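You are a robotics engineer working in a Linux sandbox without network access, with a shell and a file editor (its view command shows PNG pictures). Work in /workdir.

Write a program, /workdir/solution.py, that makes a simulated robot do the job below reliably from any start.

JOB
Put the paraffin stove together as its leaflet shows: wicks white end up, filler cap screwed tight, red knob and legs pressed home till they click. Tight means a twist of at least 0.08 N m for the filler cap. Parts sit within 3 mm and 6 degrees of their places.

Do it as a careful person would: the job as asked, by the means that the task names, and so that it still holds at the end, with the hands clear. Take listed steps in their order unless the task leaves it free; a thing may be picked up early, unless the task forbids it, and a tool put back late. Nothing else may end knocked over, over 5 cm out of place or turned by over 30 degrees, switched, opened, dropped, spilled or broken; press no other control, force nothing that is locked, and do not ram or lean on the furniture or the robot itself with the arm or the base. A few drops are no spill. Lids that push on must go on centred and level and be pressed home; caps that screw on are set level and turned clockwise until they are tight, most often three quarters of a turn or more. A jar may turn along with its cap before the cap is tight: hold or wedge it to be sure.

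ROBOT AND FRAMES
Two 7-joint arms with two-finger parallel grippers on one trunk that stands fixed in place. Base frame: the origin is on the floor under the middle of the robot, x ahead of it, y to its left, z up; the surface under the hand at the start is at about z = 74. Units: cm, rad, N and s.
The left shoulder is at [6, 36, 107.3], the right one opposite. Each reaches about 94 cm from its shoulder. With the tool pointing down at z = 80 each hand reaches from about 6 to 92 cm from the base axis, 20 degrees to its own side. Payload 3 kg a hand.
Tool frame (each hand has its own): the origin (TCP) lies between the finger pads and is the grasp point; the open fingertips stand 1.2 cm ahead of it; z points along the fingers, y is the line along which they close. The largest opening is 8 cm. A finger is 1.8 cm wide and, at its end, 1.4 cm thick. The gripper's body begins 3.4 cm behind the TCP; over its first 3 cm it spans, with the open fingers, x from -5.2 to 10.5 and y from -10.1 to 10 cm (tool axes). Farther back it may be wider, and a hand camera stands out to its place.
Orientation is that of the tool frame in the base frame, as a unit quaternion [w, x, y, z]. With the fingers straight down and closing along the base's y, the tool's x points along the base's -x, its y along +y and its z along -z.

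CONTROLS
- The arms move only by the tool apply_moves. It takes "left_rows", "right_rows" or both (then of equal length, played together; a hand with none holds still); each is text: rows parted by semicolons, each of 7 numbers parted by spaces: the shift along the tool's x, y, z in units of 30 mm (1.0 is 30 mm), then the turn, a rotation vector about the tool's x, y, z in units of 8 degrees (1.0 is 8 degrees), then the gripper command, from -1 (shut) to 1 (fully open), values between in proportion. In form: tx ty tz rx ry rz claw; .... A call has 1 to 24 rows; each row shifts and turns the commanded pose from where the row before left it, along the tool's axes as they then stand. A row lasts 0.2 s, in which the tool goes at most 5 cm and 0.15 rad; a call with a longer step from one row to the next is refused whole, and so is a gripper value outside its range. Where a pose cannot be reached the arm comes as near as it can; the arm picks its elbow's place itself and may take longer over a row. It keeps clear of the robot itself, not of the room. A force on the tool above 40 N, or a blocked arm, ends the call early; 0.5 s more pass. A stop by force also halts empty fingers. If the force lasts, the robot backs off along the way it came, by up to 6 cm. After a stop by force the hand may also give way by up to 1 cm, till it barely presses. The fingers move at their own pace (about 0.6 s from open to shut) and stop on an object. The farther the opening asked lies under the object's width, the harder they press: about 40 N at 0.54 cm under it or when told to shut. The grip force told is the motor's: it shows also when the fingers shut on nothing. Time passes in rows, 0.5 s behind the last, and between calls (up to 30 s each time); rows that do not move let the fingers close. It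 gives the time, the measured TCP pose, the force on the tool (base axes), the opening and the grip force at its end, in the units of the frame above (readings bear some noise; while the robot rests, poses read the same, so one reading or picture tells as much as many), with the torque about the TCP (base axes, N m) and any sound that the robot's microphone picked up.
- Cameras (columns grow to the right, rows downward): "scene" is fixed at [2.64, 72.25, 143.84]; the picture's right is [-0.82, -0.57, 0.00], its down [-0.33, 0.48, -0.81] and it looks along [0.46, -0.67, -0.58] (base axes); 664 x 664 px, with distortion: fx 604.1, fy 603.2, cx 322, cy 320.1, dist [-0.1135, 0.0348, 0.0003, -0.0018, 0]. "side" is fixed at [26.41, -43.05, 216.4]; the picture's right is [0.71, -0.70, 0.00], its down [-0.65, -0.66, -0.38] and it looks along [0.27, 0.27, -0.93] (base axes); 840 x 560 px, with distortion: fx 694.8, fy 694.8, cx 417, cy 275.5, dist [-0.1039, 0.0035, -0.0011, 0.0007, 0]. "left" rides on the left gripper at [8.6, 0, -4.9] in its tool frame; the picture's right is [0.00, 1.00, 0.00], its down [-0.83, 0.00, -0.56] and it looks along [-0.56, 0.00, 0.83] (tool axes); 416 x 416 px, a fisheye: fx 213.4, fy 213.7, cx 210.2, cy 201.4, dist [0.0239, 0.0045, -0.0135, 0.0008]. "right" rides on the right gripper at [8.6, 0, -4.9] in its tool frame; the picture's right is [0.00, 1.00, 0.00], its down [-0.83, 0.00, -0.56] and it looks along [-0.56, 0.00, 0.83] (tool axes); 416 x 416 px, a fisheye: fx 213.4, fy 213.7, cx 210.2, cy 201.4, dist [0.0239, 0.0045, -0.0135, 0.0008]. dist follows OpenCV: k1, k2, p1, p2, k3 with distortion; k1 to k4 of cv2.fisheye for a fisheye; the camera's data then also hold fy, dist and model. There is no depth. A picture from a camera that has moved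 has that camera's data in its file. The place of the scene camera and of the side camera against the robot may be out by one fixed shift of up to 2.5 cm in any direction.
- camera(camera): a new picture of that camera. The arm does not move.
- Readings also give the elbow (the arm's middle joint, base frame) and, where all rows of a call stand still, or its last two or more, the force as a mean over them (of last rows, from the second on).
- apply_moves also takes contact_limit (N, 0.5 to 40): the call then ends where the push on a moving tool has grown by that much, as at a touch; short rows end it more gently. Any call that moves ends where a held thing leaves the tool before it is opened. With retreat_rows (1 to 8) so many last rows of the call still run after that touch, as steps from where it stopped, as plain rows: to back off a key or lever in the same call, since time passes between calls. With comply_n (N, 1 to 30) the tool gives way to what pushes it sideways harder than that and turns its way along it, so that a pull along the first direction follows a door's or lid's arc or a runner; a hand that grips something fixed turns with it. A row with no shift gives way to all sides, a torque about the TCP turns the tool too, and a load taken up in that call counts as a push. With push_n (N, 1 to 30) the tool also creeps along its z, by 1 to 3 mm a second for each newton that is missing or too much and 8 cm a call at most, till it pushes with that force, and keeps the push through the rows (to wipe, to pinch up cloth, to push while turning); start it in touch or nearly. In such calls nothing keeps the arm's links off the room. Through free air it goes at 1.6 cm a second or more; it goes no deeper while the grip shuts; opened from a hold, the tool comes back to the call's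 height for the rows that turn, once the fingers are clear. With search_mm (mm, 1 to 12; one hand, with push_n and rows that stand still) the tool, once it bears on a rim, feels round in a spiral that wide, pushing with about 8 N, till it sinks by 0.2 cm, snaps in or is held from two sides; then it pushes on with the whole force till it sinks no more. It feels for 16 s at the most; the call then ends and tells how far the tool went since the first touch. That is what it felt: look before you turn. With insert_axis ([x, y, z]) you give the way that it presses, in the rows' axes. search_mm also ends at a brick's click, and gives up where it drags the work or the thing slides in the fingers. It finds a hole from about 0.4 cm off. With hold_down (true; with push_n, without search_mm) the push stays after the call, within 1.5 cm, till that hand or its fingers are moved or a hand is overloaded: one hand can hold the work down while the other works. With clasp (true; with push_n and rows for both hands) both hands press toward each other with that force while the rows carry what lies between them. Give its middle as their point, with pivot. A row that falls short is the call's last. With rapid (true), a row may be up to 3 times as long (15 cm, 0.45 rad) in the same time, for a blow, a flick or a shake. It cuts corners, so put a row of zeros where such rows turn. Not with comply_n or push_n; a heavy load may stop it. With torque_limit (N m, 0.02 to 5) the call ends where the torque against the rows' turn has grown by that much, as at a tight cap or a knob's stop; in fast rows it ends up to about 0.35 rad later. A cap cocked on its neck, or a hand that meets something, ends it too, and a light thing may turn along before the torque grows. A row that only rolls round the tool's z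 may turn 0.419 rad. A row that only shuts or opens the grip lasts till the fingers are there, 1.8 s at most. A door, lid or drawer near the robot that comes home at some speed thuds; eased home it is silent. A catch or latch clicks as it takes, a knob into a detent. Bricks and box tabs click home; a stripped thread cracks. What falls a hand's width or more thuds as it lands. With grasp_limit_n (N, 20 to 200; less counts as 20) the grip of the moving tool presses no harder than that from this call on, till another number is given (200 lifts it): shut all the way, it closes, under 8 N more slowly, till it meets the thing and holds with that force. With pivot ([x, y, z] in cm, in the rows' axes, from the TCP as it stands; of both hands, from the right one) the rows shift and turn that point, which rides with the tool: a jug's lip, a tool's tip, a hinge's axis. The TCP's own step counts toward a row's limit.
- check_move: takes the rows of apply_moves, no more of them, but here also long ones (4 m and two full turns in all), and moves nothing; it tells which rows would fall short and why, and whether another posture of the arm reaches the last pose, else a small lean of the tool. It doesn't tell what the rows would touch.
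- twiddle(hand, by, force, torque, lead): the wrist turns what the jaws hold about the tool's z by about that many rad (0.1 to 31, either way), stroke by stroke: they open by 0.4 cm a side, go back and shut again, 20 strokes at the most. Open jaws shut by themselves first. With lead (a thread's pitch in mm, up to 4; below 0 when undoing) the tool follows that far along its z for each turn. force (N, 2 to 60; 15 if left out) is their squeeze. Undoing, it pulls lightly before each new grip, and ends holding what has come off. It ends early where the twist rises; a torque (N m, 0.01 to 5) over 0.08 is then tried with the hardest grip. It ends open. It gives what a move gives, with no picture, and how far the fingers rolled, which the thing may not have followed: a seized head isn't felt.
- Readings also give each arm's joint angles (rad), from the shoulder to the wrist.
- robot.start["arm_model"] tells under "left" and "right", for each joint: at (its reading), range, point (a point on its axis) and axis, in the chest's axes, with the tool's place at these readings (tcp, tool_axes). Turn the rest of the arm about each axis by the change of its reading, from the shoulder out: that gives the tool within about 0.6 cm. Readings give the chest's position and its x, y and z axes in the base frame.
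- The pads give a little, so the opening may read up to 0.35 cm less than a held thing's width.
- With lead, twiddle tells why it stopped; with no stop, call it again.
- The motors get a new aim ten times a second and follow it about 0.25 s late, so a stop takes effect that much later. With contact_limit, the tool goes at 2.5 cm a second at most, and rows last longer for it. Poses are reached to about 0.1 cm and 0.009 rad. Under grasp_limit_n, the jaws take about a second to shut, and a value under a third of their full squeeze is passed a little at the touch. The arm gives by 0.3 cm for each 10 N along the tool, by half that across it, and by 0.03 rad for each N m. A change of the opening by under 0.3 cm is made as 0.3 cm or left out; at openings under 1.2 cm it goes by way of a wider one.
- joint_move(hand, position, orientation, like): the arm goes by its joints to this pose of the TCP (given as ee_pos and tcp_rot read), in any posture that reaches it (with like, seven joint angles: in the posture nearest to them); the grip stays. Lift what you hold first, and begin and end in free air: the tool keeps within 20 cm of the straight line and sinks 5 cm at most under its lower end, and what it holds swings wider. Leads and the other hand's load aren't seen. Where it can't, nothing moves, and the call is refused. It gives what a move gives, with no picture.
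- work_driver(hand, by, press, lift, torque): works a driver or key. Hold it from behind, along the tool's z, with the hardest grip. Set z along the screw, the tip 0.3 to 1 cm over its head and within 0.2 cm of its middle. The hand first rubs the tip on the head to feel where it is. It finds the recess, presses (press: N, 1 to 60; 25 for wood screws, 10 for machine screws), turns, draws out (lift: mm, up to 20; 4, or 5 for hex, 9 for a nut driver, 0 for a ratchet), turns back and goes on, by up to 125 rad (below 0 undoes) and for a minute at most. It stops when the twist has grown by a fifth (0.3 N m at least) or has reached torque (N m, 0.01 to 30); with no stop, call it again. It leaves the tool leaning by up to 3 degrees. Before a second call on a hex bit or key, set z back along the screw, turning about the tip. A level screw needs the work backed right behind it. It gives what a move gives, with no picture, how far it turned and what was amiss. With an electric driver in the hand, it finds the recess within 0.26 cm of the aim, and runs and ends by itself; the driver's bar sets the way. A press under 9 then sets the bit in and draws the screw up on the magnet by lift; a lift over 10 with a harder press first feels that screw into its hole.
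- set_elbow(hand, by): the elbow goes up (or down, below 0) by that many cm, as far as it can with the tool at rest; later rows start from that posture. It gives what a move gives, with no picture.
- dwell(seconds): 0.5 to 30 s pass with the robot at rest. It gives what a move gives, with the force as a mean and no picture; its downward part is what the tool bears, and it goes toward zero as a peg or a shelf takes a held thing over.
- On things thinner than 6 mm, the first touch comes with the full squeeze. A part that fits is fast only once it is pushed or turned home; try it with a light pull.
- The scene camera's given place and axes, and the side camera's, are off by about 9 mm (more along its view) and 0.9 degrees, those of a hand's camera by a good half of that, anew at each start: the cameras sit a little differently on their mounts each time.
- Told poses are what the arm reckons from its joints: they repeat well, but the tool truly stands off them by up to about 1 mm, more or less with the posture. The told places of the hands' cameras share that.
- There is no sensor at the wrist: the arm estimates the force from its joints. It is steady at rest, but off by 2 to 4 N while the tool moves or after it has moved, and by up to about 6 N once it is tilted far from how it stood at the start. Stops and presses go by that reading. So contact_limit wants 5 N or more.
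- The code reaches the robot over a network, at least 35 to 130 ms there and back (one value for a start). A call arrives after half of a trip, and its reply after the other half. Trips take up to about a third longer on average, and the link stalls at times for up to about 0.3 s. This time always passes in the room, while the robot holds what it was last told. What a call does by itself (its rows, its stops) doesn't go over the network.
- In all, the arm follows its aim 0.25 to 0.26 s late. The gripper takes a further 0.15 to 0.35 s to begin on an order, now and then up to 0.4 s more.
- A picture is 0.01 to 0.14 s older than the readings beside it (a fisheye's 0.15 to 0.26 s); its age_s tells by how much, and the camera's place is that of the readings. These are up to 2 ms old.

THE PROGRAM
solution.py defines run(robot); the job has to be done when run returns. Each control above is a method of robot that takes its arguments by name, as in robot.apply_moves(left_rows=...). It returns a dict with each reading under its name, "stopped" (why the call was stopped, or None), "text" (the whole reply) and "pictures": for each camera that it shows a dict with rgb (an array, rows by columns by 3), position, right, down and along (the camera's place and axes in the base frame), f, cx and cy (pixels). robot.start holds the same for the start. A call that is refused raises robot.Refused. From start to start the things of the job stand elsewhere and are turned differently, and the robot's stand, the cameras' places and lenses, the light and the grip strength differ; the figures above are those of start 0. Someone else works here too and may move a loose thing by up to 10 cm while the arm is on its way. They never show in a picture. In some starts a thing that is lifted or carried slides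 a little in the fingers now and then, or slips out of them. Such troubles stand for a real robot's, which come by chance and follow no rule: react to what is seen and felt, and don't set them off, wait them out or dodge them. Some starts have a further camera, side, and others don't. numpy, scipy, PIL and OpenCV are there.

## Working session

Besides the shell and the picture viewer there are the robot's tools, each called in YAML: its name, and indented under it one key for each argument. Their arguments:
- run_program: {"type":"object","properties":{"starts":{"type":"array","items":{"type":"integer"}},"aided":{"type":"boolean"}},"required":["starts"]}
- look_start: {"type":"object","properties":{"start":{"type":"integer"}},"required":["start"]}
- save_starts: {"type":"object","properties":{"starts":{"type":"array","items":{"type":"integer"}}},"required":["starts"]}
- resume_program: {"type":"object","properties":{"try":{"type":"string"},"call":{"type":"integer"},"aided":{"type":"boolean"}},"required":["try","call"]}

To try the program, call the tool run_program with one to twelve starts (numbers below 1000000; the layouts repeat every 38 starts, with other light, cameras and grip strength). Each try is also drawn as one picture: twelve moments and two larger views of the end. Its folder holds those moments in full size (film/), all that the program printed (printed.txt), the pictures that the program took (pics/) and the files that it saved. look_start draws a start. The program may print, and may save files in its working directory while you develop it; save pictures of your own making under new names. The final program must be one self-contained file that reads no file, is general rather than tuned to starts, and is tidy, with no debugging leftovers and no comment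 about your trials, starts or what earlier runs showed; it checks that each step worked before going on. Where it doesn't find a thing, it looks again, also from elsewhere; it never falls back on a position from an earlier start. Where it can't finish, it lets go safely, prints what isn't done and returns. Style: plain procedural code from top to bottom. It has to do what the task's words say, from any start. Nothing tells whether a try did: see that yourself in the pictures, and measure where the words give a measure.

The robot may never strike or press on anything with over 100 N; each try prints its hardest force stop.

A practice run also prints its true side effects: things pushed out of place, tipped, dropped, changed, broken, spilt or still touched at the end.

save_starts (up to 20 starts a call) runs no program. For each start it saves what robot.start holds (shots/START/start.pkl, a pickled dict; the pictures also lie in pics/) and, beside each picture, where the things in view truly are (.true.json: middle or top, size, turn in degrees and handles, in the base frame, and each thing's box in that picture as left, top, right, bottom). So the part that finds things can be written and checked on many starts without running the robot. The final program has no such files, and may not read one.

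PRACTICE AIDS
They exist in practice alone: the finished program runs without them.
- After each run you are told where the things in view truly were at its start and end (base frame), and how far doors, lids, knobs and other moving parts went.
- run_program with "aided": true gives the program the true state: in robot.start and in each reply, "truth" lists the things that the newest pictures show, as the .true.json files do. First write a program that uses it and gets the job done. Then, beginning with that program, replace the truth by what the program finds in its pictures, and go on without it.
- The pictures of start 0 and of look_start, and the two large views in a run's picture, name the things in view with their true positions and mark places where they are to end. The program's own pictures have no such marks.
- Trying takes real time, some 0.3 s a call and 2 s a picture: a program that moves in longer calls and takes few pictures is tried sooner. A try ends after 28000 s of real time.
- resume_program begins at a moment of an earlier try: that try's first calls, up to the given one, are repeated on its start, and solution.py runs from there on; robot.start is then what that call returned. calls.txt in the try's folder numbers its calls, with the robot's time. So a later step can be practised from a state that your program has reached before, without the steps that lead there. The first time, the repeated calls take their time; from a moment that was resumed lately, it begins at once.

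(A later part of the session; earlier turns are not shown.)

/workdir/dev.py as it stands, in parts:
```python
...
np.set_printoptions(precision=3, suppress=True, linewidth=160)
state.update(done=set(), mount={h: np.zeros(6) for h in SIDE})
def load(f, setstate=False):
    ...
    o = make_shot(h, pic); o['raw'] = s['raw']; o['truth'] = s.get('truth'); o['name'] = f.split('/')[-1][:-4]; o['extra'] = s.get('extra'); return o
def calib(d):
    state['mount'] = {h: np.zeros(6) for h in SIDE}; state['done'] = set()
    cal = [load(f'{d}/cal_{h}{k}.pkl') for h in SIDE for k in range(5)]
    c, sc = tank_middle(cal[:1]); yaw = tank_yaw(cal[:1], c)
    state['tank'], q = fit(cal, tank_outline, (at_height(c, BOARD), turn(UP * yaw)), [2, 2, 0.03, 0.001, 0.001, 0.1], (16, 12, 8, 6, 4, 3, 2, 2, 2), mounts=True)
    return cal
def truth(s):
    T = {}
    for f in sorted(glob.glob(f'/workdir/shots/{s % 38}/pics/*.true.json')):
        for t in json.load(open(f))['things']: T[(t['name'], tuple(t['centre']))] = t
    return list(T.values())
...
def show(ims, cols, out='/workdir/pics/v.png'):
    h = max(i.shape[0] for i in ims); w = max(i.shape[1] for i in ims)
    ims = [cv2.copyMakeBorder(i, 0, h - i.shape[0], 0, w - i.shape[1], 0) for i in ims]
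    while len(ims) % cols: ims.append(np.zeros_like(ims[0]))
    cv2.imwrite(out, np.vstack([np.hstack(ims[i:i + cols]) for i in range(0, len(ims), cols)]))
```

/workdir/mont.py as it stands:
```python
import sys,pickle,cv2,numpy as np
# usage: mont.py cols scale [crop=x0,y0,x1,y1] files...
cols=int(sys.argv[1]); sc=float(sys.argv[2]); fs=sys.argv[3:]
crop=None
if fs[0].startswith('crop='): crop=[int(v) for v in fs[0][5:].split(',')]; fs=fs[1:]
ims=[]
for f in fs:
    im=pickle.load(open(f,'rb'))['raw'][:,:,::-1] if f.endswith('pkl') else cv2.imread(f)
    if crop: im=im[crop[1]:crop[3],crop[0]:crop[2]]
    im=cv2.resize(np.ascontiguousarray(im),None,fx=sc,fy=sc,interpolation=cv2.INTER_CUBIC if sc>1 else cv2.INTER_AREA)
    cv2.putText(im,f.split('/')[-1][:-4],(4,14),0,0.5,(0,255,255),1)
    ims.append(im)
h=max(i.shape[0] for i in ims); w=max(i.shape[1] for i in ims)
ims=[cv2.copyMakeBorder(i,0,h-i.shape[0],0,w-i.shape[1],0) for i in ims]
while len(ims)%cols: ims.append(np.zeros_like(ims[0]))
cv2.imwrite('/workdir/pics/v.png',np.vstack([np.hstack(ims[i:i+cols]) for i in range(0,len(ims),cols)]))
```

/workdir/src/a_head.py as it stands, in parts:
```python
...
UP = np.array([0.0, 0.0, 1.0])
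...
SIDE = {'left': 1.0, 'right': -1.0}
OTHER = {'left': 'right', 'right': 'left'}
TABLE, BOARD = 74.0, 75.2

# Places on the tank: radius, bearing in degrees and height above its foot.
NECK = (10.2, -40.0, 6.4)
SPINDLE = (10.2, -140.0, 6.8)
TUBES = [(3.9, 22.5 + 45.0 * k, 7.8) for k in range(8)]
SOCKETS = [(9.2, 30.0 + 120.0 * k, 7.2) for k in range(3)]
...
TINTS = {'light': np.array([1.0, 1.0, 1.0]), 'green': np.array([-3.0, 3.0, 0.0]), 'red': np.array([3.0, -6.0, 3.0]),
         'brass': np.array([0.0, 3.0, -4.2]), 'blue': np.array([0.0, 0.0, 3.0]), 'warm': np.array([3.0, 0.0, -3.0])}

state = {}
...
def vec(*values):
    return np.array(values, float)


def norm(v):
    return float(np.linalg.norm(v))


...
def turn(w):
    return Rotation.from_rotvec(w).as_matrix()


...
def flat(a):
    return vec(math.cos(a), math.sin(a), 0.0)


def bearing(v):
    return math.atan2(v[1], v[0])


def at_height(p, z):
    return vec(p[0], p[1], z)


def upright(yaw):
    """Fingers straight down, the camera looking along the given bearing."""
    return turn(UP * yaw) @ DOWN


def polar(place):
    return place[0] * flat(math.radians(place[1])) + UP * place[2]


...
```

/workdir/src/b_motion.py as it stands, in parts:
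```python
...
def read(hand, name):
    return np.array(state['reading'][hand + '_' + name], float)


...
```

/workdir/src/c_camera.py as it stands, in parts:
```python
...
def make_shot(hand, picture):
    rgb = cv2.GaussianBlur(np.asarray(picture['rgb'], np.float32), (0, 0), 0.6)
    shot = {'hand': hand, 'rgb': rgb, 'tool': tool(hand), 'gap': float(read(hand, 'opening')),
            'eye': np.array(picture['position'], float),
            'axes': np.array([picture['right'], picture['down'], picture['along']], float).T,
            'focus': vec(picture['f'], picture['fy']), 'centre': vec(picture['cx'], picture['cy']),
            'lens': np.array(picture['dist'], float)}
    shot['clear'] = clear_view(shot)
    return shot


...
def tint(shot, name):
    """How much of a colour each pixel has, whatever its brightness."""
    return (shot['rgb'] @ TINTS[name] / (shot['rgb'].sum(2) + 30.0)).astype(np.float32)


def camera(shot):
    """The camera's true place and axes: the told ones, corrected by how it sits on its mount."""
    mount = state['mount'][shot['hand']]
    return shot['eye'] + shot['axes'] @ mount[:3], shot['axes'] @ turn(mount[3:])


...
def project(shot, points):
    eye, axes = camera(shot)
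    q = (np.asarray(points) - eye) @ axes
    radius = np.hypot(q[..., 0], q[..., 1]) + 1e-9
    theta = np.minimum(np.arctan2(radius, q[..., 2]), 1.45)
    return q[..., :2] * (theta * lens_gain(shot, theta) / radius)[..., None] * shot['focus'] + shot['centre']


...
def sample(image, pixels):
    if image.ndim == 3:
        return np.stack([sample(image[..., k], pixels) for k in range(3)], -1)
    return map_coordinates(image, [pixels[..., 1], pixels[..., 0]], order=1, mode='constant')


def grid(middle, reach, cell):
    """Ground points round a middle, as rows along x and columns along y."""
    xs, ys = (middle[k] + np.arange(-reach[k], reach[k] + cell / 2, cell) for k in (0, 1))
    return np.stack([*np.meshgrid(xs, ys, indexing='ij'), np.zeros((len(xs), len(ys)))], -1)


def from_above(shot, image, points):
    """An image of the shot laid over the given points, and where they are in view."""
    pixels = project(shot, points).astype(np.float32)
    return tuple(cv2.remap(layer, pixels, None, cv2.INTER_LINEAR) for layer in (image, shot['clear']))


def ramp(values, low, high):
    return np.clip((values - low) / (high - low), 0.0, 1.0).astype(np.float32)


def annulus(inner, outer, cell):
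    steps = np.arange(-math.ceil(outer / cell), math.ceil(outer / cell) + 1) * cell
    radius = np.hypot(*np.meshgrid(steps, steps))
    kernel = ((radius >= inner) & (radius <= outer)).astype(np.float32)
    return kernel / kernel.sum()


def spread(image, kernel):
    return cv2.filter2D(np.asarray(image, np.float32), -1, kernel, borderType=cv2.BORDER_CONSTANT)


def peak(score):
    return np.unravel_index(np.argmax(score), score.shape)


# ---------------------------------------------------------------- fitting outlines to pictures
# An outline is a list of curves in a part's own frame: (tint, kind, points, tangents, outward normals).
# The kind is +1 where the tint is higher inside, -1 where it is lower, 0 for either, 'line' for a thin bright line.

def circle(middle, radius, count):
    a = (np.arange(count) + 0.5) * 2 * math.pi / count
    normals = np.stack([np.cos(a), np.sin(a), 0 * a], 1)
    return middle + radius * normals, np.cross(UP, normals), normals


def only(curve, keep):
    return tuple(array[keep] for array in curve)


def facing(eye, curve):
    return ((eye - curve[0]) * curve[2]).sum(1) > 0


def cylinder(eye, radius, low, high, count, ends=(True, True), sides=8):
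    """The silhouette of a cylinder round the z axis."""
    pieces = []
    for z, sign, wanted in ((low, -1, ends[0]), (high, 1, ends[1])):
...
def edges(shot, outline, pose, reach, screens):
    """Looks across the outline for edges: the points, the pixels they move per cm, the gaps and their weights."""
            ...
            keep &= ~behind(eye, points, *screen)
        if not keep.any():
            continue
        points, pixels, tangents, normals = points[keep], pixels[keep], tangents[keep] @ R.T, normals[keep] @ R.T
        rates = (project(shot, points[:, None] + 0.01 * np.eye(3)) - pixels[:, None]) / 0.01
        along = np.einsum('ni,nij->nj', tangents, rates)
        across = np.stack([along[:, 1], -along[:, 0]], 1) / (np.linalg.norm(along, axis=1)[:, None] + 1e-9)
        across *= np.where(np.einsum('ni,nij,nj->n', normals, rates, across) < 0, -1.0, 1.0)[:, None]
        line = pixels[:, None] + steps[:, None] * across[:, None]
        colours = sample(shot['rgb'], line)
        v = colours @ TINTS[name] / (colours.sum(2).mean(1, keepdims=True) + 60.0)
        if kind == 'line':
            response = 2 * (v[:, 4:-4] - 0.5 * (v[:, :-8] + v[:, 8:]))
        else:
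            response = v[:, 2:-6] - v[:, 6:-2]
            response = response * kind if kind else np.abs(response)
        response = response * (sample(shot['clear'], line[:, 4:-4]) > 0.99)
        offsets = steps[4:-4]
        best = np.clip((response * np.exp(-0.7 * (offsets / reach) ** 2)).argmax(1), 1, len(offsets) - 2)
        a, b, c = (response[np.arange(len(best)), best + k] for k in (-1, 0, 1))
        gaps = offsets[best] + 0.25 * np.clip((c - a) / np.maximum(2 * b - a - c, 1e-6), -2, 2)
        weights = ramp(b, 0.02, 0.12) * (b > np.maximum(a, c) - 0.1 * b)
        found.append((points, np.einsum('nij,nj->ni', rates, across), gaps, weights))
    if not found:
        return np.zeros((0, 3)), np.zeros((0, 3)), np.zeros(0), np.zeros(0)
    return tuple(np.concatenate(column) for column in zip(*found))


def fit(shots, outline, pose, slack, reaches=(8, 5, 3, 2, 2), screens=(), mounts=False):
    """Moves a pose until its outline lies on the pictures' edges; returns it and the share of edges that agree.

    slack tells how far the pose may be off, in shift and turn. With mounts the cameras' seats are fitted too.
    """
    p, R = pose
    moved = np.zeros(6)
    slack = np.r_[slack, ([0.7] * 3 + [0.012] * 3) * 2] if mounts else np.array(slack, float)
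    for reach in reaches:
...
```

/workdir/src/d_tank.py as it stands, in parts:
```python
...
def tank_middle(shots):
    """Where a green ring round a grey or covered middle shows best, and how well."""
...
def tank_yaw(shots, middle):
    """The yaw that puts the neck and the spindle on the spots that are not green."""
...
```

View /workdir/pics/v.png

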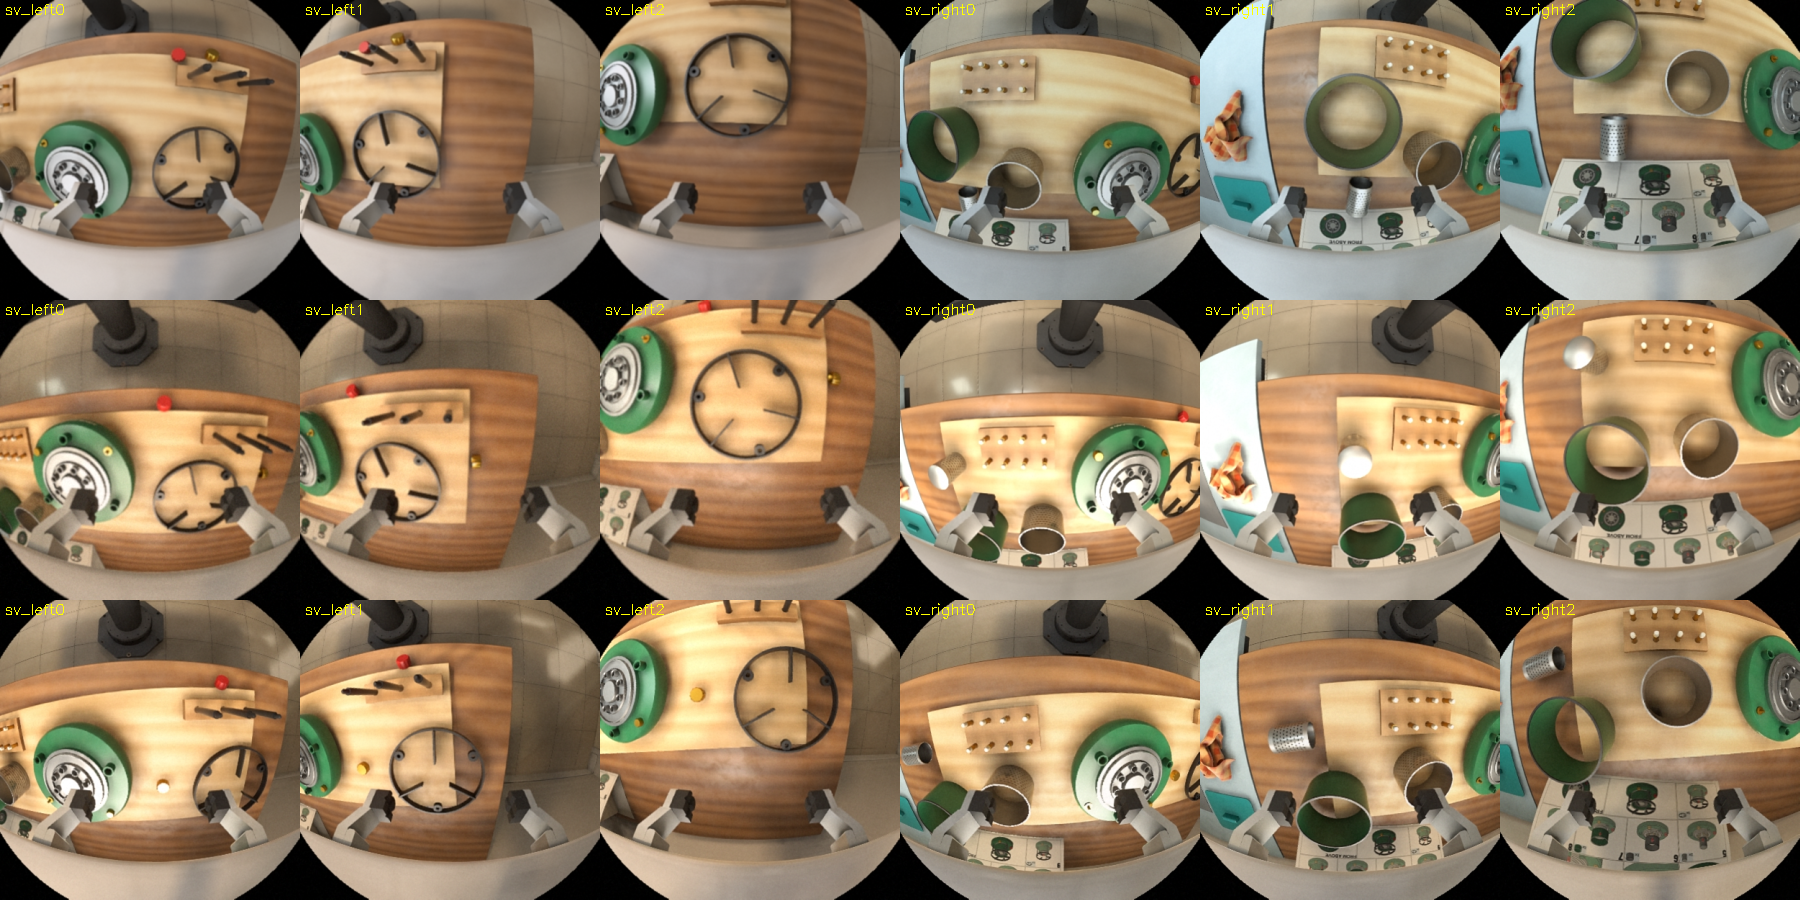

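```bash
cd /workdir && cat >> dev.py <<'EOF'
def dataset(s, run='008'):
    """per-hand calibration; returns cal+survey shots"""
    d = f'/workdir/runs/{run}_start{s}'
    state['mount'] = {h: np.zeros(6) for h in SIDE}; state['done'] = set(); state['tanks'] = {}; out = []
    state['balance'] = {h: np.ones(3) for h in SIDE}
    for h in SIDE:
        cal = [load(f'{d}/cal_{h}{k}.pkl') for k in range(5)]
        c, sc = tank_middle(cal[:1]); yaw = tank_yaw(cal[:1], c)
        state['tank'], q = fit(cal, tank_outline, (at_height(c, BOARD), turn(UP * yaw)), [2, 2, 0.02, 0.001, 0.001, 0.1], (16, 12, 8, 6, 4, 3, 2, 2, 2), mounts=True)
        state['tanks'][h] = state['tank']
        ring = circle(state['tank'][0], 15.0, 120)[0]
        px = [project(x, ring) for x in cal]
        col = np.concatenate([sample(x['rgb'], u)[sample(x['clear'], u) > 0.99] for x, u in zip(cal, px)])
        col = col[(col[:, 0] > 1.25 * col[:, 2]) & (col[:, 0] > col[:, 1]) & (col.max(1) < 250)]
        ch = col / col.sum(1, keepdims=True); g = col[:, 1] / col[:, 0]
        state.setdefault('wood', {})[h] = np.median(ch[g > np.median(g)], 0)
        out += cal + [load(f'{d}/sv_{h}{k}.pkl') for k in range(3)]
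    return out
STARTS = (0, 4, 5, 8, 13, 14, 16, 18, 20, 23, 28)
EOF
cat > /tmp/t.py <<'EOF'
exec(open('/workdir/dev.py').read())
ims=[]
for s in STARTS:
    shots=dataset(s); c=state['tank'][0]
    print(s,state['tanks']['left'][0]-state['tanks']['right'][0],state['wood'])
    if s in (0,5,13,14,20,28):
        pts=grid((68,0),(40,75),0.2)+UP*74.6
        L=[from_above(x,x['rgb'],pts) for x in shots if x['name'].startswith('sv')]
        A=np.array([np.where(m[...,None]>0.99,im,np.nan) for im,m in L])
        im=np.nan_to_num(np.nanmedian(A,0))[...,::-1].astype(np.uint8).copy()
        for x in range(30,110,10): cv2.putText(im,str(x),(0,int((x-28)/0.2)+4),0,0.35,(0,255,255),1)
        for y in range(-70,80,10): cv2.putText(im,'|'+str(y),(int((y+75)/0.2)-1,10),0,0.35,(0,255,255),1)
        ims.append(im)
show(ims,2)
EOF
python3 /tmp/t.py 2>&1 | grep -v -i "warn\|nanmed"
```

```text
0 [-0.02   0.023  0.01 ] {'left': array([0.408, 0.343, 0.25 ], dtype=float32), 'right': array([0.385, 0.347, 0.266], dtype=float32)}
4 [-0.014  0.048 -0.006] {'left': array([0.403, 0.352, 0.244], dtype=float32), 'right': array([0.391, 0.359, 0.25 ], dtype=float32)}
5 [ 0.023  0.049 -0.009] {'left': array([0.411, 0.352, 0.239], dtype=float32), 'right': array([0.39 , 0.354, 0.258], dtype=float32)}
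8 [ 0.028 -0.033  0.021] {'left': array([0.39 , 0.347, 0.265], dtype=float32), 'right': array([0.398, 0.341, 0.26 ], dtype=float32)}
13 [ 0.01  -0.01   0.027] {'left': array([0.417, 0.349, 0.233], dtype=float32), 'right': array([0.41 , 0.351, 0.241], dtype=float32)}
14 [0.003 0.014 0.002] {'left': array([0.394, 0.356, 0.244], dtype=float32), 'right': array([0.4  , 0.355, 0.244], dtype=float32)}
16 [-0.091 -0.038  0.019] {'left': array([0.419, 0.349, 0.235], dtype=float32), 'right': array([0.413, 0.341, 0.244], dtype=float32)}
18 [-0.083  0.082  0.003] {'left': array([0.395, 0.342, 0.264], dtype=float32), 'right': array([0.391, 0.344, 0.263], dtype=float32)}
20 [-0.01   0.031  0.011] {'left': array([0.405, 0.356, 0.241], dtype=float32), 'right': array([0.404, 0.359, 0.241], dtype=float32)}
23 [ 0.06  -0.034  0.009] {'left': array([0.41 , 0.349, 0.24 ], dtype=float32), 'right': array([0.401, 0.358, 0.247], dtype=float32)}
28 [-0.177 -0.021 -0.003] {'left': array([0.408, 0.351, 0.245], dtype=float32), 'right': array([0.394, 0.346, 0.264], dtype=float32)}
```

View /workdir/pics/v.png

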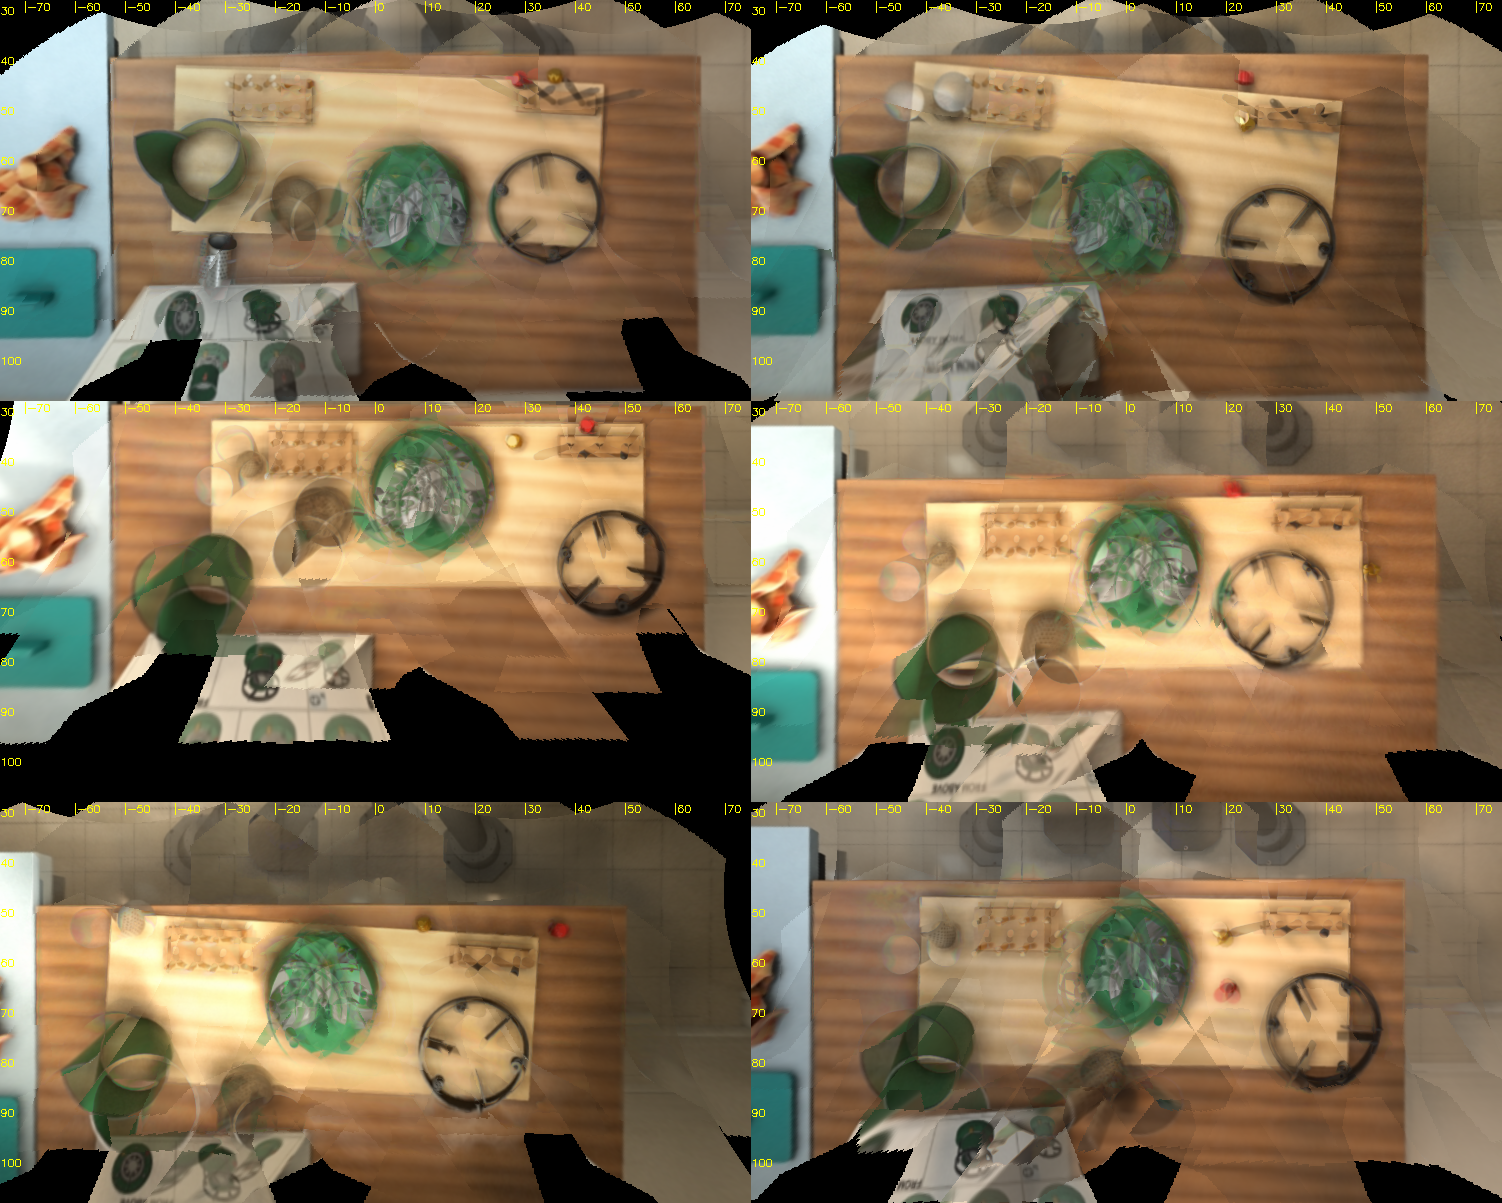

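```bash
cd /workdir
python3 mont.py 4 1.0 runs/014_start28/outerup81.pkl runs/015_start28/{shield_over,pan_held,pan_over,pan_end}.pkl runs/012_start28/{wover1,wend2}.pkl runs/011_start28/kover.pkl
python3 - <<'EOF'
import json,numpy as np,cv2
from scipy.optimize import least_squares
c=json.load(open('/workdir/shots/28/pics/000_scene.json'))
K=np.array([[c['f'],0,c['cx']],[0,c['fy'],c['cy']],[0,0,1]]);A=np.array([c['right'],c['down'],c['along']]).T;e=np.array(c['position'])
def ray(u): q=cv2.undistortPoints(np.array([[u]],float),K,np.array(c['dist']))[0,0]; return A@np.r_[q,1]
b=[e+ray(u)*(74-e[2])/ray(u)[2] for u in ((181,283),(170,178))]
d=(b[1]-b[0]);n=np.cross([0,0,1],d/np.linalg.norm(d))
print(b,np.linalg.norm(d))
for bb,u in zip(b,((71,191),(78,90))):
    print(np.linalg.solve(np.array([n,[0,0,1],-ray(u)]).T,e-bb))
EOF
```

```text
[array([ 89.9158959 , -14.82044624,  74.        ]), array([ 92.28471551, -56.8059739 ,  74.        ])] 42.05229885803092
[ 15.59317406  25.32261263 105.39961095]
[ 16.62870331  26.13139051 133.44732671]
```

View /workdir/pics/v.png

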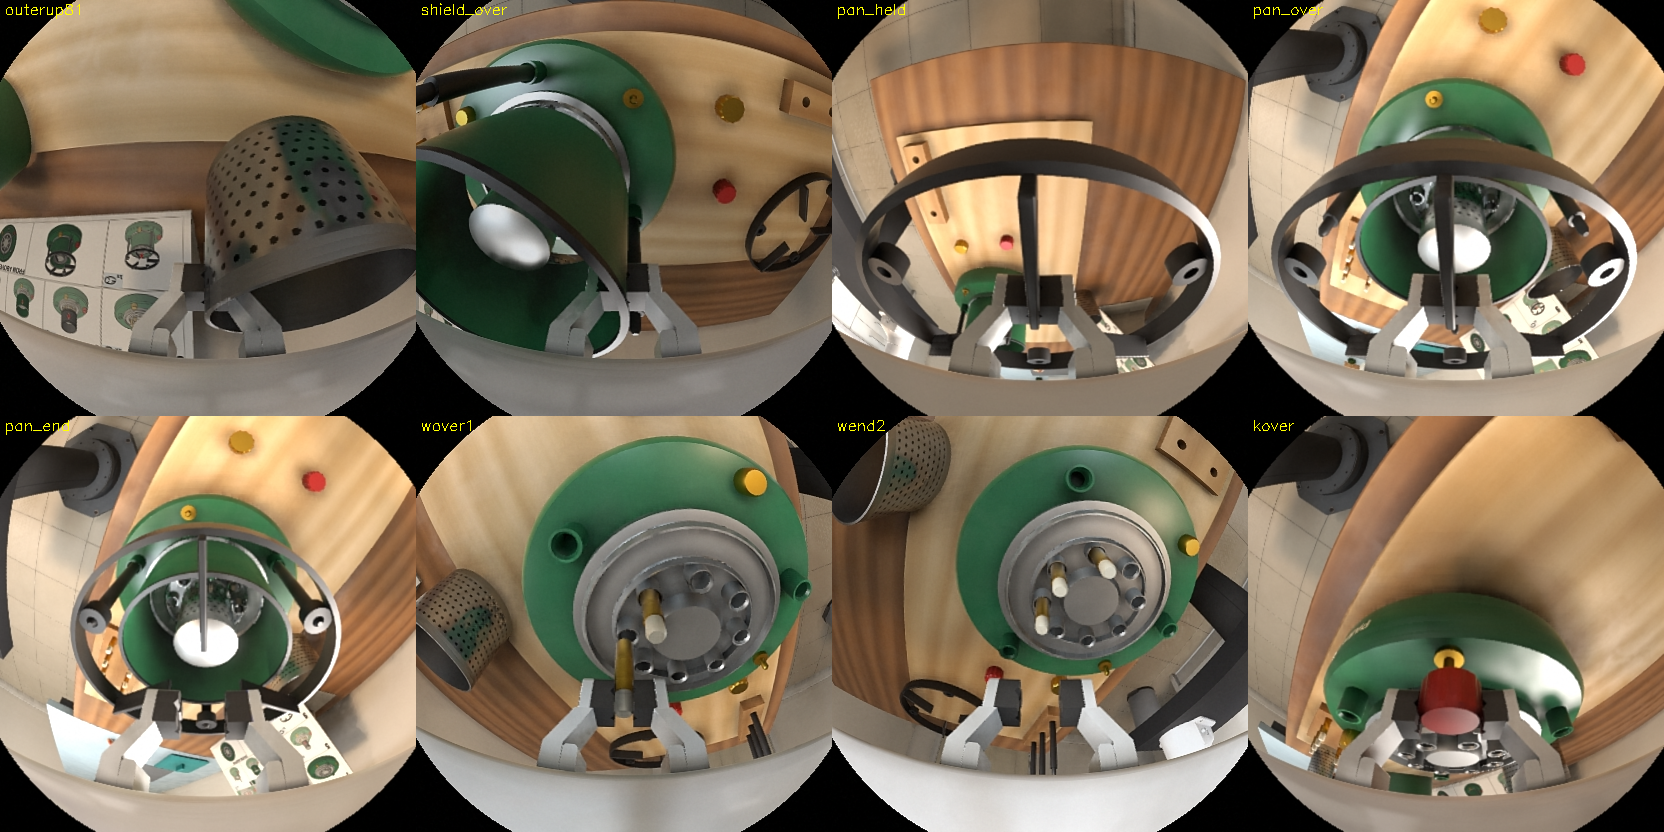

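```bash
cd /workdir
python3 - <<'EOF'
import re
p='/workdir/src/c_camera.py'; s=open(p).read()
s=s.replace("""    rgb = cv2.GaussianBlur(np.asarray(picture['rgb'], np.float32), (0, 0), 0.6)
""","""    rgb = cv2.GaussianBlur(np.asarray(picture['rgb'], np.float32), (0, 0), 0.6) * state['balance'][hand]
""")
a=s.index("def grid(middle"); b=s.index("# ---------------------------------------------------------------- fitting outlines")
s=s[:a]+'''def ramp(values, low, high):
    return np.clip((values - low) / (high - low), 0.0, 1.0).astype(np.float32)


def layer(shot, name):
    """How well each pixel matches a kind of surface, from 0 to 1."""
    if name not in shot['layers']:
        red, green, brass = (tint(shot, colour) for colour in ('red', 'green', 'brass'))
        if name == 'dark':
            light = shot['rgb'].sum(2)
            around = cv2.morphologyEx(light, cv2.MORPH_CLOSE, np.ones((25, 25), np.uint8))
            match = ramp(light / (around + 1.0), 0.75, 0.45) * ramp(green, 0.15, 0.05) * ramp(brass, 0.15, 0.0)
        else:
            match = {'red': ramp(red, 0.45, 0.9), 'green': ramp(green, 0.0, 0.2), 'pale': ramp(brass, -0.1, -0.25),
                     'brass': ramp(brass, 0.22, 0.45) * ramp(green, 0.12, 0.02) * ramp(red, 0.1, -0.1),
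                     'wood': ramp(brass, -0.2, -0.1) * ramp(green, 0.02, -0.05),
                     'board': ramp(green, -0.34, -0.22) * ramp(brass, -0.2, -0.1)}[name]
        shot['layers'][name] = match
    return shot['layers'][name]


# ---------------------------------------------------------------- searching the table
# A mark is (kind of surface, height above the board, weight, shape); a shape is a ring's radii or a box's bounds.

def grid(middle, reach):
    """Ground points round a middle, as rows along x and columns along y."""
    xs, ys = (middle[k] + np.arange(-reach[k], reach[k] + CELL / 2, CELL) for k in (0, 1))
    return np.stack([*np.meshgrid(xs, ys, indexing='ij'), np.zeros((len(xs), len(ys)))], -1)


def from_above(shots, name, points):
    """A kind of surface laid over points of one height and summed over the shots, and the sum of their weights."""
    total, weight = 0.0, 0.0
    for shot in shots:
        pixels = project(shot, points).astype(np.float32)
        ways = camera(shot)[0] - points
        seen = cv2.remap(shot['clear'], pixels, None, cv2.INTER_LINEAR)
        seen = seen * (np.maximum(ways[..., 2], 0.0) / np.linalg.norm(ways, axis=-1)) ** 2
        total, weight = total + seen * cv2.remap(layer(shot, name), pixels, None, cv2.INTER_LINEAR), weight + seen
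    return total / (weight + 1e-3), np.minimum(weight / 0.3, 1.0)


def kernel(shape, heading):
    cells = math.ceil((shape[1] if len(shape) == 2 else math.hypot(*np.abs(shape).reshape(2, 2).max(1))) / CELL)
    x, y = np.meshgrid(*[np.arange(-cells, cells + 1) * CELL] * 2, indexing='ij')
    u, v = x * math.cos(heading) + y * math.sin(heading), y * math.cos(heading) - x * math.sin(heading)
    if len(shape) == 2:
        inside = (np.hypot(u, v) >= shape[0]) & (np.hypot(u, v) <= shape[1])
    else:
        inside = (u >= shape[0]) & (u <= shape[1]) & (v >= shape[2]) & (v <= shape[3])
    return inside.astype(np.float32) / inside.sum()


def hunt(shots, marks, points, headings=(0.0,), allowed=True, count=1, apart=2.5):
    """The places where the marks show best, as (score, point, heading)."""
    plans = {(name, z): from_above(shots, name, points + UP * (BOARD + z)) for name, z in {m[:2] for m in marks}}
    scores = np.zeros((len(headings), *points.shape[:2]))
    for k, heading in enumerate(headings):
        for name, z, weight, shape in marks:
            match, seen = plans[name, z]
            total, share = (cv2.filter2D(np.float32(image), -1, kernel(shape, heading), borderType=cv2.BORDER_CONSTANT)
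                            for image in (match * seen, seen))
            scores[k] += weight * total / np.maximum(share, 0.6)
    best = np.where(allowed, scores.max(0), -9.0)
    found = []
    for _ in range(count):
        i, j = np.unravel_index(np.argmax(best), best.shape)
        found.append((float(best[i, j]), points[i, j], headings[scores[:, i, j].argmax()]))
        best[np.linalg.norm(points - points[i, j], axis=-1) < apart] = -9.0
    return found


'''+s[b:]
s=s.replace("'lens': np.array(picture['dist'], float)}","'lens': np.array(picture['dist'], float), 'layers': {}}")
s=s.replace("""        line = pixels[:, None] + steps[:, None] * across[:, None]
        colours = sample(shot['rgb'], line)
        v = colours @ TINTS[name] / (colours.sum(2).mean(1, keepdims=True) + 60.0)
        if kind == 'line':
            response = 2 * (v[:, 4:-4] - 0.5 * (v[:, :-8] + v[:, 8:]))
        else:
            response = v[:, 2:-6] - v[:, 6:-2]
            response = response * kind if kind else np.abs(response)
""","""        zoom = np.maximum(1.0, 15.0 / np.linalg.norm(points - eye, axis=1))[:, None]
        line = pixels[:, None] + steps[:, None] * (across * zoom)[:, None]
        colours = sample(shot['rgb'], line)
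        colours = colours / (colours.sum(2).mean(1) + 60.0)[:, None, None]
        if name == 'any':
            fall = colours[:, 2:-6] - colours[:, 6:-2]
            response = np.abs(fall.sum(2)) / 2 + 3 * np.abs(fall - fall.mean(2, keepdims=True)).sum(2)
        elif kind == 'line':
            response = (2 * colours[:, 4:-4] - colours[:, :-8] - colours[:, 8:]) @ TINTS[name]
        else:
            response = (colours[:, 2:-6] - colours[:, 6:-2]) @ TINTS[name] * kind
""")
s=s.replace("np.einsum('nij,nj->ni', rates, across), gaps","np.einsum('nij,nj->ni', rates, across / zoom), gaps")
a=s.index("def fit(")
s=s[:a]+'''def fit(shots, outline, pose, slack, reaches=(8, 5, 3, 2, 2), screens=(), about=None, mount=False):
    """Moves a pose until its outline lies on the pictures' edges; returns it and the share of edges that agree.

    slack tells how far the pose may be off, in shift and in turn, along and about the frame given as about.
    With mount the camera's seat on the hand is fitted too.
    """
    p, R = pose
    pivot, frame = about or (p, np.eye(3))
    hand = shots[0]['hand']
    slack = np.r_[slack, [0.7] * 3 + [0.012] * 3] if mount else np.array(slack, float)
    moved = np.r_[np.zeros(6), state['mount'][hand]][:len(slack)]
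    for reach in reaches:
        blocks = []
        for shot in shots:
            points, rates, gaps, weights = edges(shot, outline, (p, R), reach, screens)
            eye, axes = camera(shot)
            J = np.hstack([rates @ frame, np.cross(points - pivot, rates) @ frame,
                           -rates @ axes, -np.cross(points - eye, rates) @ axes])
            blocks.append((J[:, :len(slack)], gaps, weights))
        J, gaps, weights = (np.concatenate(column) for column in zip(*blocks))
        if len(gaps) < 8:
            return (p, R), 0.0
        change = np.zeros(len(slack))
        for scale in (reach, reach / 2, reach / 3, reach / 4, reach / 4):
            w = weights / (1 + ((gaps - J @ change) / scale) ** 2) ** 2 / max(1.0, reach / 2)
            change = np.linalg.solve(J.T @ (J * w[:, None]) + np.diag(slack ** -2.0),
                                     J.T @ (w * gaps) - moved / slack ** 2)
        shift, twist, moved = frame @ change[:3], turn(frame @ change[3:6]), moved + change
        p, R, pivot = pivot + twist @ (p - pivot) + shift, twist @ R, pivot + shift
        if mount:
            state['mount'][hand] = moved[6:]
    return (p, R), float(np.mean(weights * (np.abs(gaps - J @ change) < 0.9)))


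'''
s=s.replace("""# The kind is +1 where the tint is higher inside, -1 where it is lower, 0 for either, 'line' for a thin bright line.""","""# The kind is +1 where the tint is higher inside, -1 where it is lower and 'line' for a thin bright line.
# The tint 'any' takes every change of colour for an edge.""")
open(p,'w').write(s)

p='/workdir/src/a_head.py'; s=open(p).read()
s=s.replace("TABLE, BOARD = 74.0, 75.2\n","TABLE, BOARD = 74.0, 75.2\nCELL = 0.3\nWOOD = np.array([0.40, 0.35, 0.25])\n")
s=s.replace("""'blue': np.array([0.0, 0.0, 3.0]), 'warm': np.array([3.0, 0.0, -3.0])}""","""'blue': np.array([0.0, 0.0, 3.0])}""")
open(p,'w').write(s)
EOF
cat > src/d_tank.py <<'EOF'
# ---------------------------------------------------------------- the tank, the board and the leaflet

def tank_outline(eye):
    done = state['done']
    shoulder = circle(UP * 4.95, 11.67, 80)
    curves = [('green', 1, *only(shoulder, ~facing(eye, shoulder))), ('green', -1, *circle(UP * 6.32, 7.67, 70))]
    foot = circle(UP * 0.1, 11.95, 80)
    curves.append(('green', 1, *only(foot, facing(eye, circle(UP * 0.1, 14.0, 80)))))
    for k, tube in enumerate(TUBES):
        if ('wick', k) not in done and ('inner sleeve', 0) not in done:
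            curves.append(('light', 'line', *circle(polar(tube), 0.70, 12)))
    for k, socket in enumerate(SOCKETS):
        if ('leg', k) not in done:
            curves.append(('light', 'line', *circle(polar(socket), 0.845, 20)))
    if ('filler cap', 0) not in done:
        curves.append(('light', 1, *circle(polar(NECK), 0.76, 16)))
    if ('red knob', 0) not in done:
        curves.append(('green', -1, *circle(polar(SPINDLE) - UP * 1.4, 0.85, 16)))
    return curves


def tank_middle(shots):
    """Where a green ring round a grey or covered middle shows best, and how well."""
    marks = [('green', 5.3, 1.0, (8.3, 11.2)), ('green', 5.3, -0.5, (0.0, 7.0)), ('wood', 5.3, -1.0, (0.0, 7.0))]
    score, middle, _ = hunt(shots, marks, grid((62, 0), (42, 56)))[0]
    return middle, score


def tank_yaw(shots, middle):
    """The yaw that puts the neck and the spindle on the spots that are neither green nor grey."""
    ring = circle(at_height(middle, BOARD + 5.7), 1.0, 360)[2]
    profile = np.zeros(360)
    for shot in shots:
        spots = ramp(tint(shot, 'green'), 0.05, -0.05) * np.maximum(ramp(tint(shot, 'brass'), 0.0, 0.3), layer(shot, 'red'))
        for radius in (9.8, 10.2, 10.6):
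            profile += sample(spots * shot['clear'], project(shot, at_height(middle, BOARD + 5.7) + radius * ring))
    profile = sum(np.roll(profile, k) for k in range(-4, 5))
    score = np.sqrt(np.roll(profile, -int(NECK[1]))) + np.sqrt(np.roll(profile, -int(SPINDLE[1])))
    return math.radians(np.argmax(score) + 0.5)


def white_balance(shots, middle):
    """The gains that give the board round the tank its usual colour."""
    ring = circle(middle, 15.0, 120)[0]
    colours = np.concatenate([sample(shot['rgb'] * (layer(shot, 'wood') * shot['clear'] > 0.9)[..., None],
                                     project(shot, ring)) for shot in shots])
    colours = colours[(colours[:, 0] > 60) & (colours[:, 0] < 250)]
    lightest = colours[colours[:, 1] / colours[:, 0] >= np.median(colours[:, 1] / colours[:, 0])]
    return np.float32(WOOD / np.median(lightest / lightest.sum(1, keepdims=True), 0))


def board_outline(eye):
    curves = []
    for k in range(4):
        normal, along = flat(k * math.pi / 2), flat((k + 1) * math.pi / 2)
        spots = np.linspace(-0.95, 0.95, 30 if k % 2 == 0 else 14) * BOARD_HALF[1 - k % 2]
        points = normal * BOARD_HALF[k % 2] + np.outer(spots, along)
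        if (eye - points[0]) @ normal < 0:
            curves.append(('light', 1, points, np.tile(along, (len(spots), 1)), np.tile(normal, (len(spots), 1))))
    return curves


def find_board(shots):
    a, b = BOARD_HALF
    bands = [((a - 2, a, -b, b), (a, a + 2, -b, b)), ((-a, 2 - a, -b, b), (-a - 2, -a, -b, b)),
             ((-a, a, b - 2, b), (-a, a, b, b + 2)), ((-a, a, -b, 2 - b), (-a, a, -b - 2, -b))]
    marks = [('board', 0.0, weight, shape) for band in bands for weight, shape in zip((1.0, -1.0), band)]
    _, middle, yaw = hunt(shots, marks, grid(state['tank'][0], (42, 66)), np.radians(np.arange(-10, 11, 1.0)))[0]
    return fit(shots, board_outline, (at_height(middle, BOARD), turn(UP * yaw)), [1, 1, 0.001, 1e-4, 1e-4, 0.02])


def find_leaflet(shots):
    """The middle of the leaflet's foot and the way it leans, or None."""
    points = grid(state['tank'][0] + vec(20, -20, 0), (30, 55))
    marks = [('pale', TABLE - BOARD, 1.0, (0, 2, -20, 20)), ('wood', TABLE - BOARD, 1.0, (-2, 0, -20, 20)),
             ('wood', TABLE - BOARD, -1.0, (0, 2, -20, 20)), ('wood', TABLE - BOARD, 0.3, (0, 2, 22, 26))]
    behind_board = ((points - state['board'][0]) @ state['board'][1])[..., 0] > BOARD_HALF[0]
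    score, foot, yaw = hunt(shots, marks, points, np.radians(np.arange(-15, 16, 2.0)), behind_board)[0]
    return score, at_height(foot, TABLE), turn(UP * yaw)


def view_pose(target, yaw, ahead, above, lean=(0.0, 0.0)):
    """A pose from which the target lies so far towards the camera's side of the fingers and so far beyond them."""
    R = upright(yaw) @ turn([*lean, 0.0])
    return target - R[:, 0] * ahead - R[:, 2] * above, R


EOF
sed -i 's/^CELL = 0.3/BOARD_HALF = (16.5, 42.5)\nCELL = 0.3/' src/a_head.py
python3 - <<'EOF'
p='/workdir/dev.py'; s=open(p).read()
s=s.replace("state.update(done=set(), mount={h: np.zeros(6) for h in SIDE})","state.update(done=set(), mount={h: np.zeros(6) for h in SIDE}, balance={h: np.ones(3, np.float32) for h in SIDE})")
a=s.index("def dataset"); 
s=s[:a]+'''def dataset(s, run='008', fresh=False):
    """per-hand calibration; returns cal+survey shots"""
    import os
    d = f'/workdir/runs/{run}_start{s}'; cache = f'/tmp/cal_{run}_{s}.pkl'
    state['mount'] = {h: np.zeros(6) for h in SIDE}; state['done'] = set(); state['tanks'] = {}
    state['balance'] = {h: np.ones(3, np.float32) for h in SIDE}
    if os.path.exists(cache) and not fresh: state.update(pickle.load(open(cache, 'rb')))
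    else:
        for h in SIDE:
            cal = [load(f'{d}/cal_{h}{k}.pkl') for k in range(5)]
            c, sc = tank_middle(cal[:1]); yaw = tank_yaw(cal[:1], c)
            state['tank'], q = fit(cal, tank_outline, (at_height(c, BOARD), turn(UP * yaw)), [2, 2, 0.02, 0.001, 0.001, 0.1], (16, 12, 8, 6, 4, 3, 2, 2, 2), mount=True)
            state['tanks'][h] = state['tank']; state['q_' + h] = (round(sc, 2), round(q, 2))
            state['balance'][h] = white_balance(cal, state['tank'][0])
        pickle.dump({k: state[k] for k in ('mount', 'tanks', 'tank', 'balance')}, open(cache, 'wb'))
    return [load(f'{d}/cal_{h}0.pkl') for h in SIDE] + [load(f'{d}/sv_{h}{k}.pkl') for h in SIDE for k in range(3)]
STARTS = (0, 4, 5, 8, 13, 14, 16, 18, 20, 23, 28)
'''
a=s.index("def calib(d)"); b=s.index("def truth")
s=s[:a]+s[b:]
open(p,'w').write(s)
EOF
cat > /tmp/t.py <<'EOF'
exec(open('/workdir/dev.py').read())
for s in STARTS:
    shots=dataset(s,fresh=True); t=time.time()
    state['board'],q=find_board(shots); lf=find_leaflet(shots)
    best=[]
    for ax in (0,1):
        vals=[]
        for d in np.arange(-.6,.61,.1):
            BOARD_HALF=list((16.5,42.5)); BOARD_HALF[ax]+=d
            vals.append(fit(shots,board_outline,state['board'],[1,1,.001,1e-4,1e-4,.02],(4,2,2))[1])
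        best.append(round(-.6+.1*np.argmax(vals),1))
    BOARD_HALF=(16.5,42.5)
    print(s,state['q_left'],state['q_right'],state['board'][0][:2].round(1),round(math.degrees(bearing(state['board'][1][:,0])),1),round(q,2),best,'leaf',round(lf[0],2),lf[1][:2].round(1),round(math.degrees(bearing(lf[2][:,0]))),round(time.time()-t,1))
EOF
python3 /tmp/t.py
```

```text
0 (0.78, 0.83) (0.74, 0.7) [45.  30.7] -2.9 0.07 [np.float64(0.4), np.float64(0.2)] leaf 1.74 [ 85.3 -25.7] 1 4.7
4 (0.8, 0.82) (0.83, 0.8) [62.5 -3.5] -0.8 0.54 [np.float64(-0.1), np.float64(0.4)] leaf 1.25 [ 88.4 -40.7] 3 4.5
5 (0.88, 0.71) (0.85, 0.78) [60.7 -0.4] -5.1 0.49 [np.float64(-0.1), np.float64(0.4)] leaf 1.75 [ 85.7 -27.6] 1 4.5
8 (0.81, 0.76) (0.78, 0.44) [58.  -1.7] -1.3 0.55 [np.float64(-0.1), np.float64(0.4)] leaf 1.46 [ 82.4 -35.3] -3 5.2
13 (0.63, 0.81) (0.72, 0.8) [48.3 10.7] -0.2 0.59 [np.float64(-0.1), np.float64(0.4)] leaf 1.55 [ 75.4 -21.1] -1 5.1
14 (0.67, 0.77) (0.72, 0.77) [64.2 27.8] 0.3 0.51 [np.float64(0.0), np.float64(0.0)] leaf 1.37 [ 91.5 -21.5] 3 5.0
16 (0.81, 0.8) (0.63, 0.81) [55.3 21.5] -3.1 0.44 [np.float64(-0.1), np.float64(0.1)] leaf 1.37 [ 78.1 -39.8] -5 5.0
18 (0.84, 0.85) (0.8, 0.85) [63.3 22.8] -3.1 0.43 [np.float64(-0.1), np.float64(0.6)] leaf 1.14 [ 86.6 -33.9] 3 4.5
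20 (0.79, 0.81) (0.8, 0.8) [ 68.8 -10.4] -3.2 0.52 [np.float64(-0.1), np.float64(0.4)] leaf 1.39 [ 95.4 -34. ] -1 5.1
23 (0.77, 0.83) (0.78, 0.8) [67.1 -4.5] 3.1 0.63 [np.float64(-0.1), np.float64(0.4)] leaf 1.14 [ 90.7 -32. ] -5 4.9
28 (0.91, 0.84) (0.91, 0.82) [63.6  2.1] -0.7 0.44 [np.float64(-0.1), np.float64(0.4)] leaf 1.45 [ 91.1 -34.7] 5 5.1
```

```bash
cd /workdir && sed -i 's/^BOARD_HALF = .*/BOARD_HALF = (16.45, 42.9)/' src/a_head.py && cat > /tmp/t.py <<'EOF'
exec(open('/workdir/dev.py').read())
ims=[]
for s in (0,14,16):
    shots=dataset(s); c=state['tank'][0]
    pts=grid(c,(36,66))
    row=[]
    for name,z in (('board',0),('pale',-1.2),('dark',1)):
        m,seen=from_above(shots,name,pts+UP*(BOARD+z)); row.append(cv2.cvtColor((m*seen*255).astype(np.uint8),cv2.COLOR_GRAY2BGR))
    ims+=row
    x=shots[3]; print(s,[ (np.round(tint(x,'green')[v,u],2),np.round(tint(x,'brass')[v,u],2)) for u,v in ((100,150),(280,150),(250,260))])
show(ims,3)
EOF
python3 /tmp/t.py
```

```text
0 [(np.float32(-0.13), np.float32(-0.08)), (np.float32(-0.36), np.float32(0.09)), (np.float32(-0.33), np.float32(0.03))]
14 [(np.float32(-0.23), np.float32(0.0)), (np.float32(-0.48), np.float32(0.12)), (np.float32(-0.39), np.float32(-0.01))]
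16 [(np.float32(-0.07), np.float32(-0.1)), (np.float32(-0.36), np.float32(0.07)), (np.float32(-0.28), np.float32(-0.07))]
```

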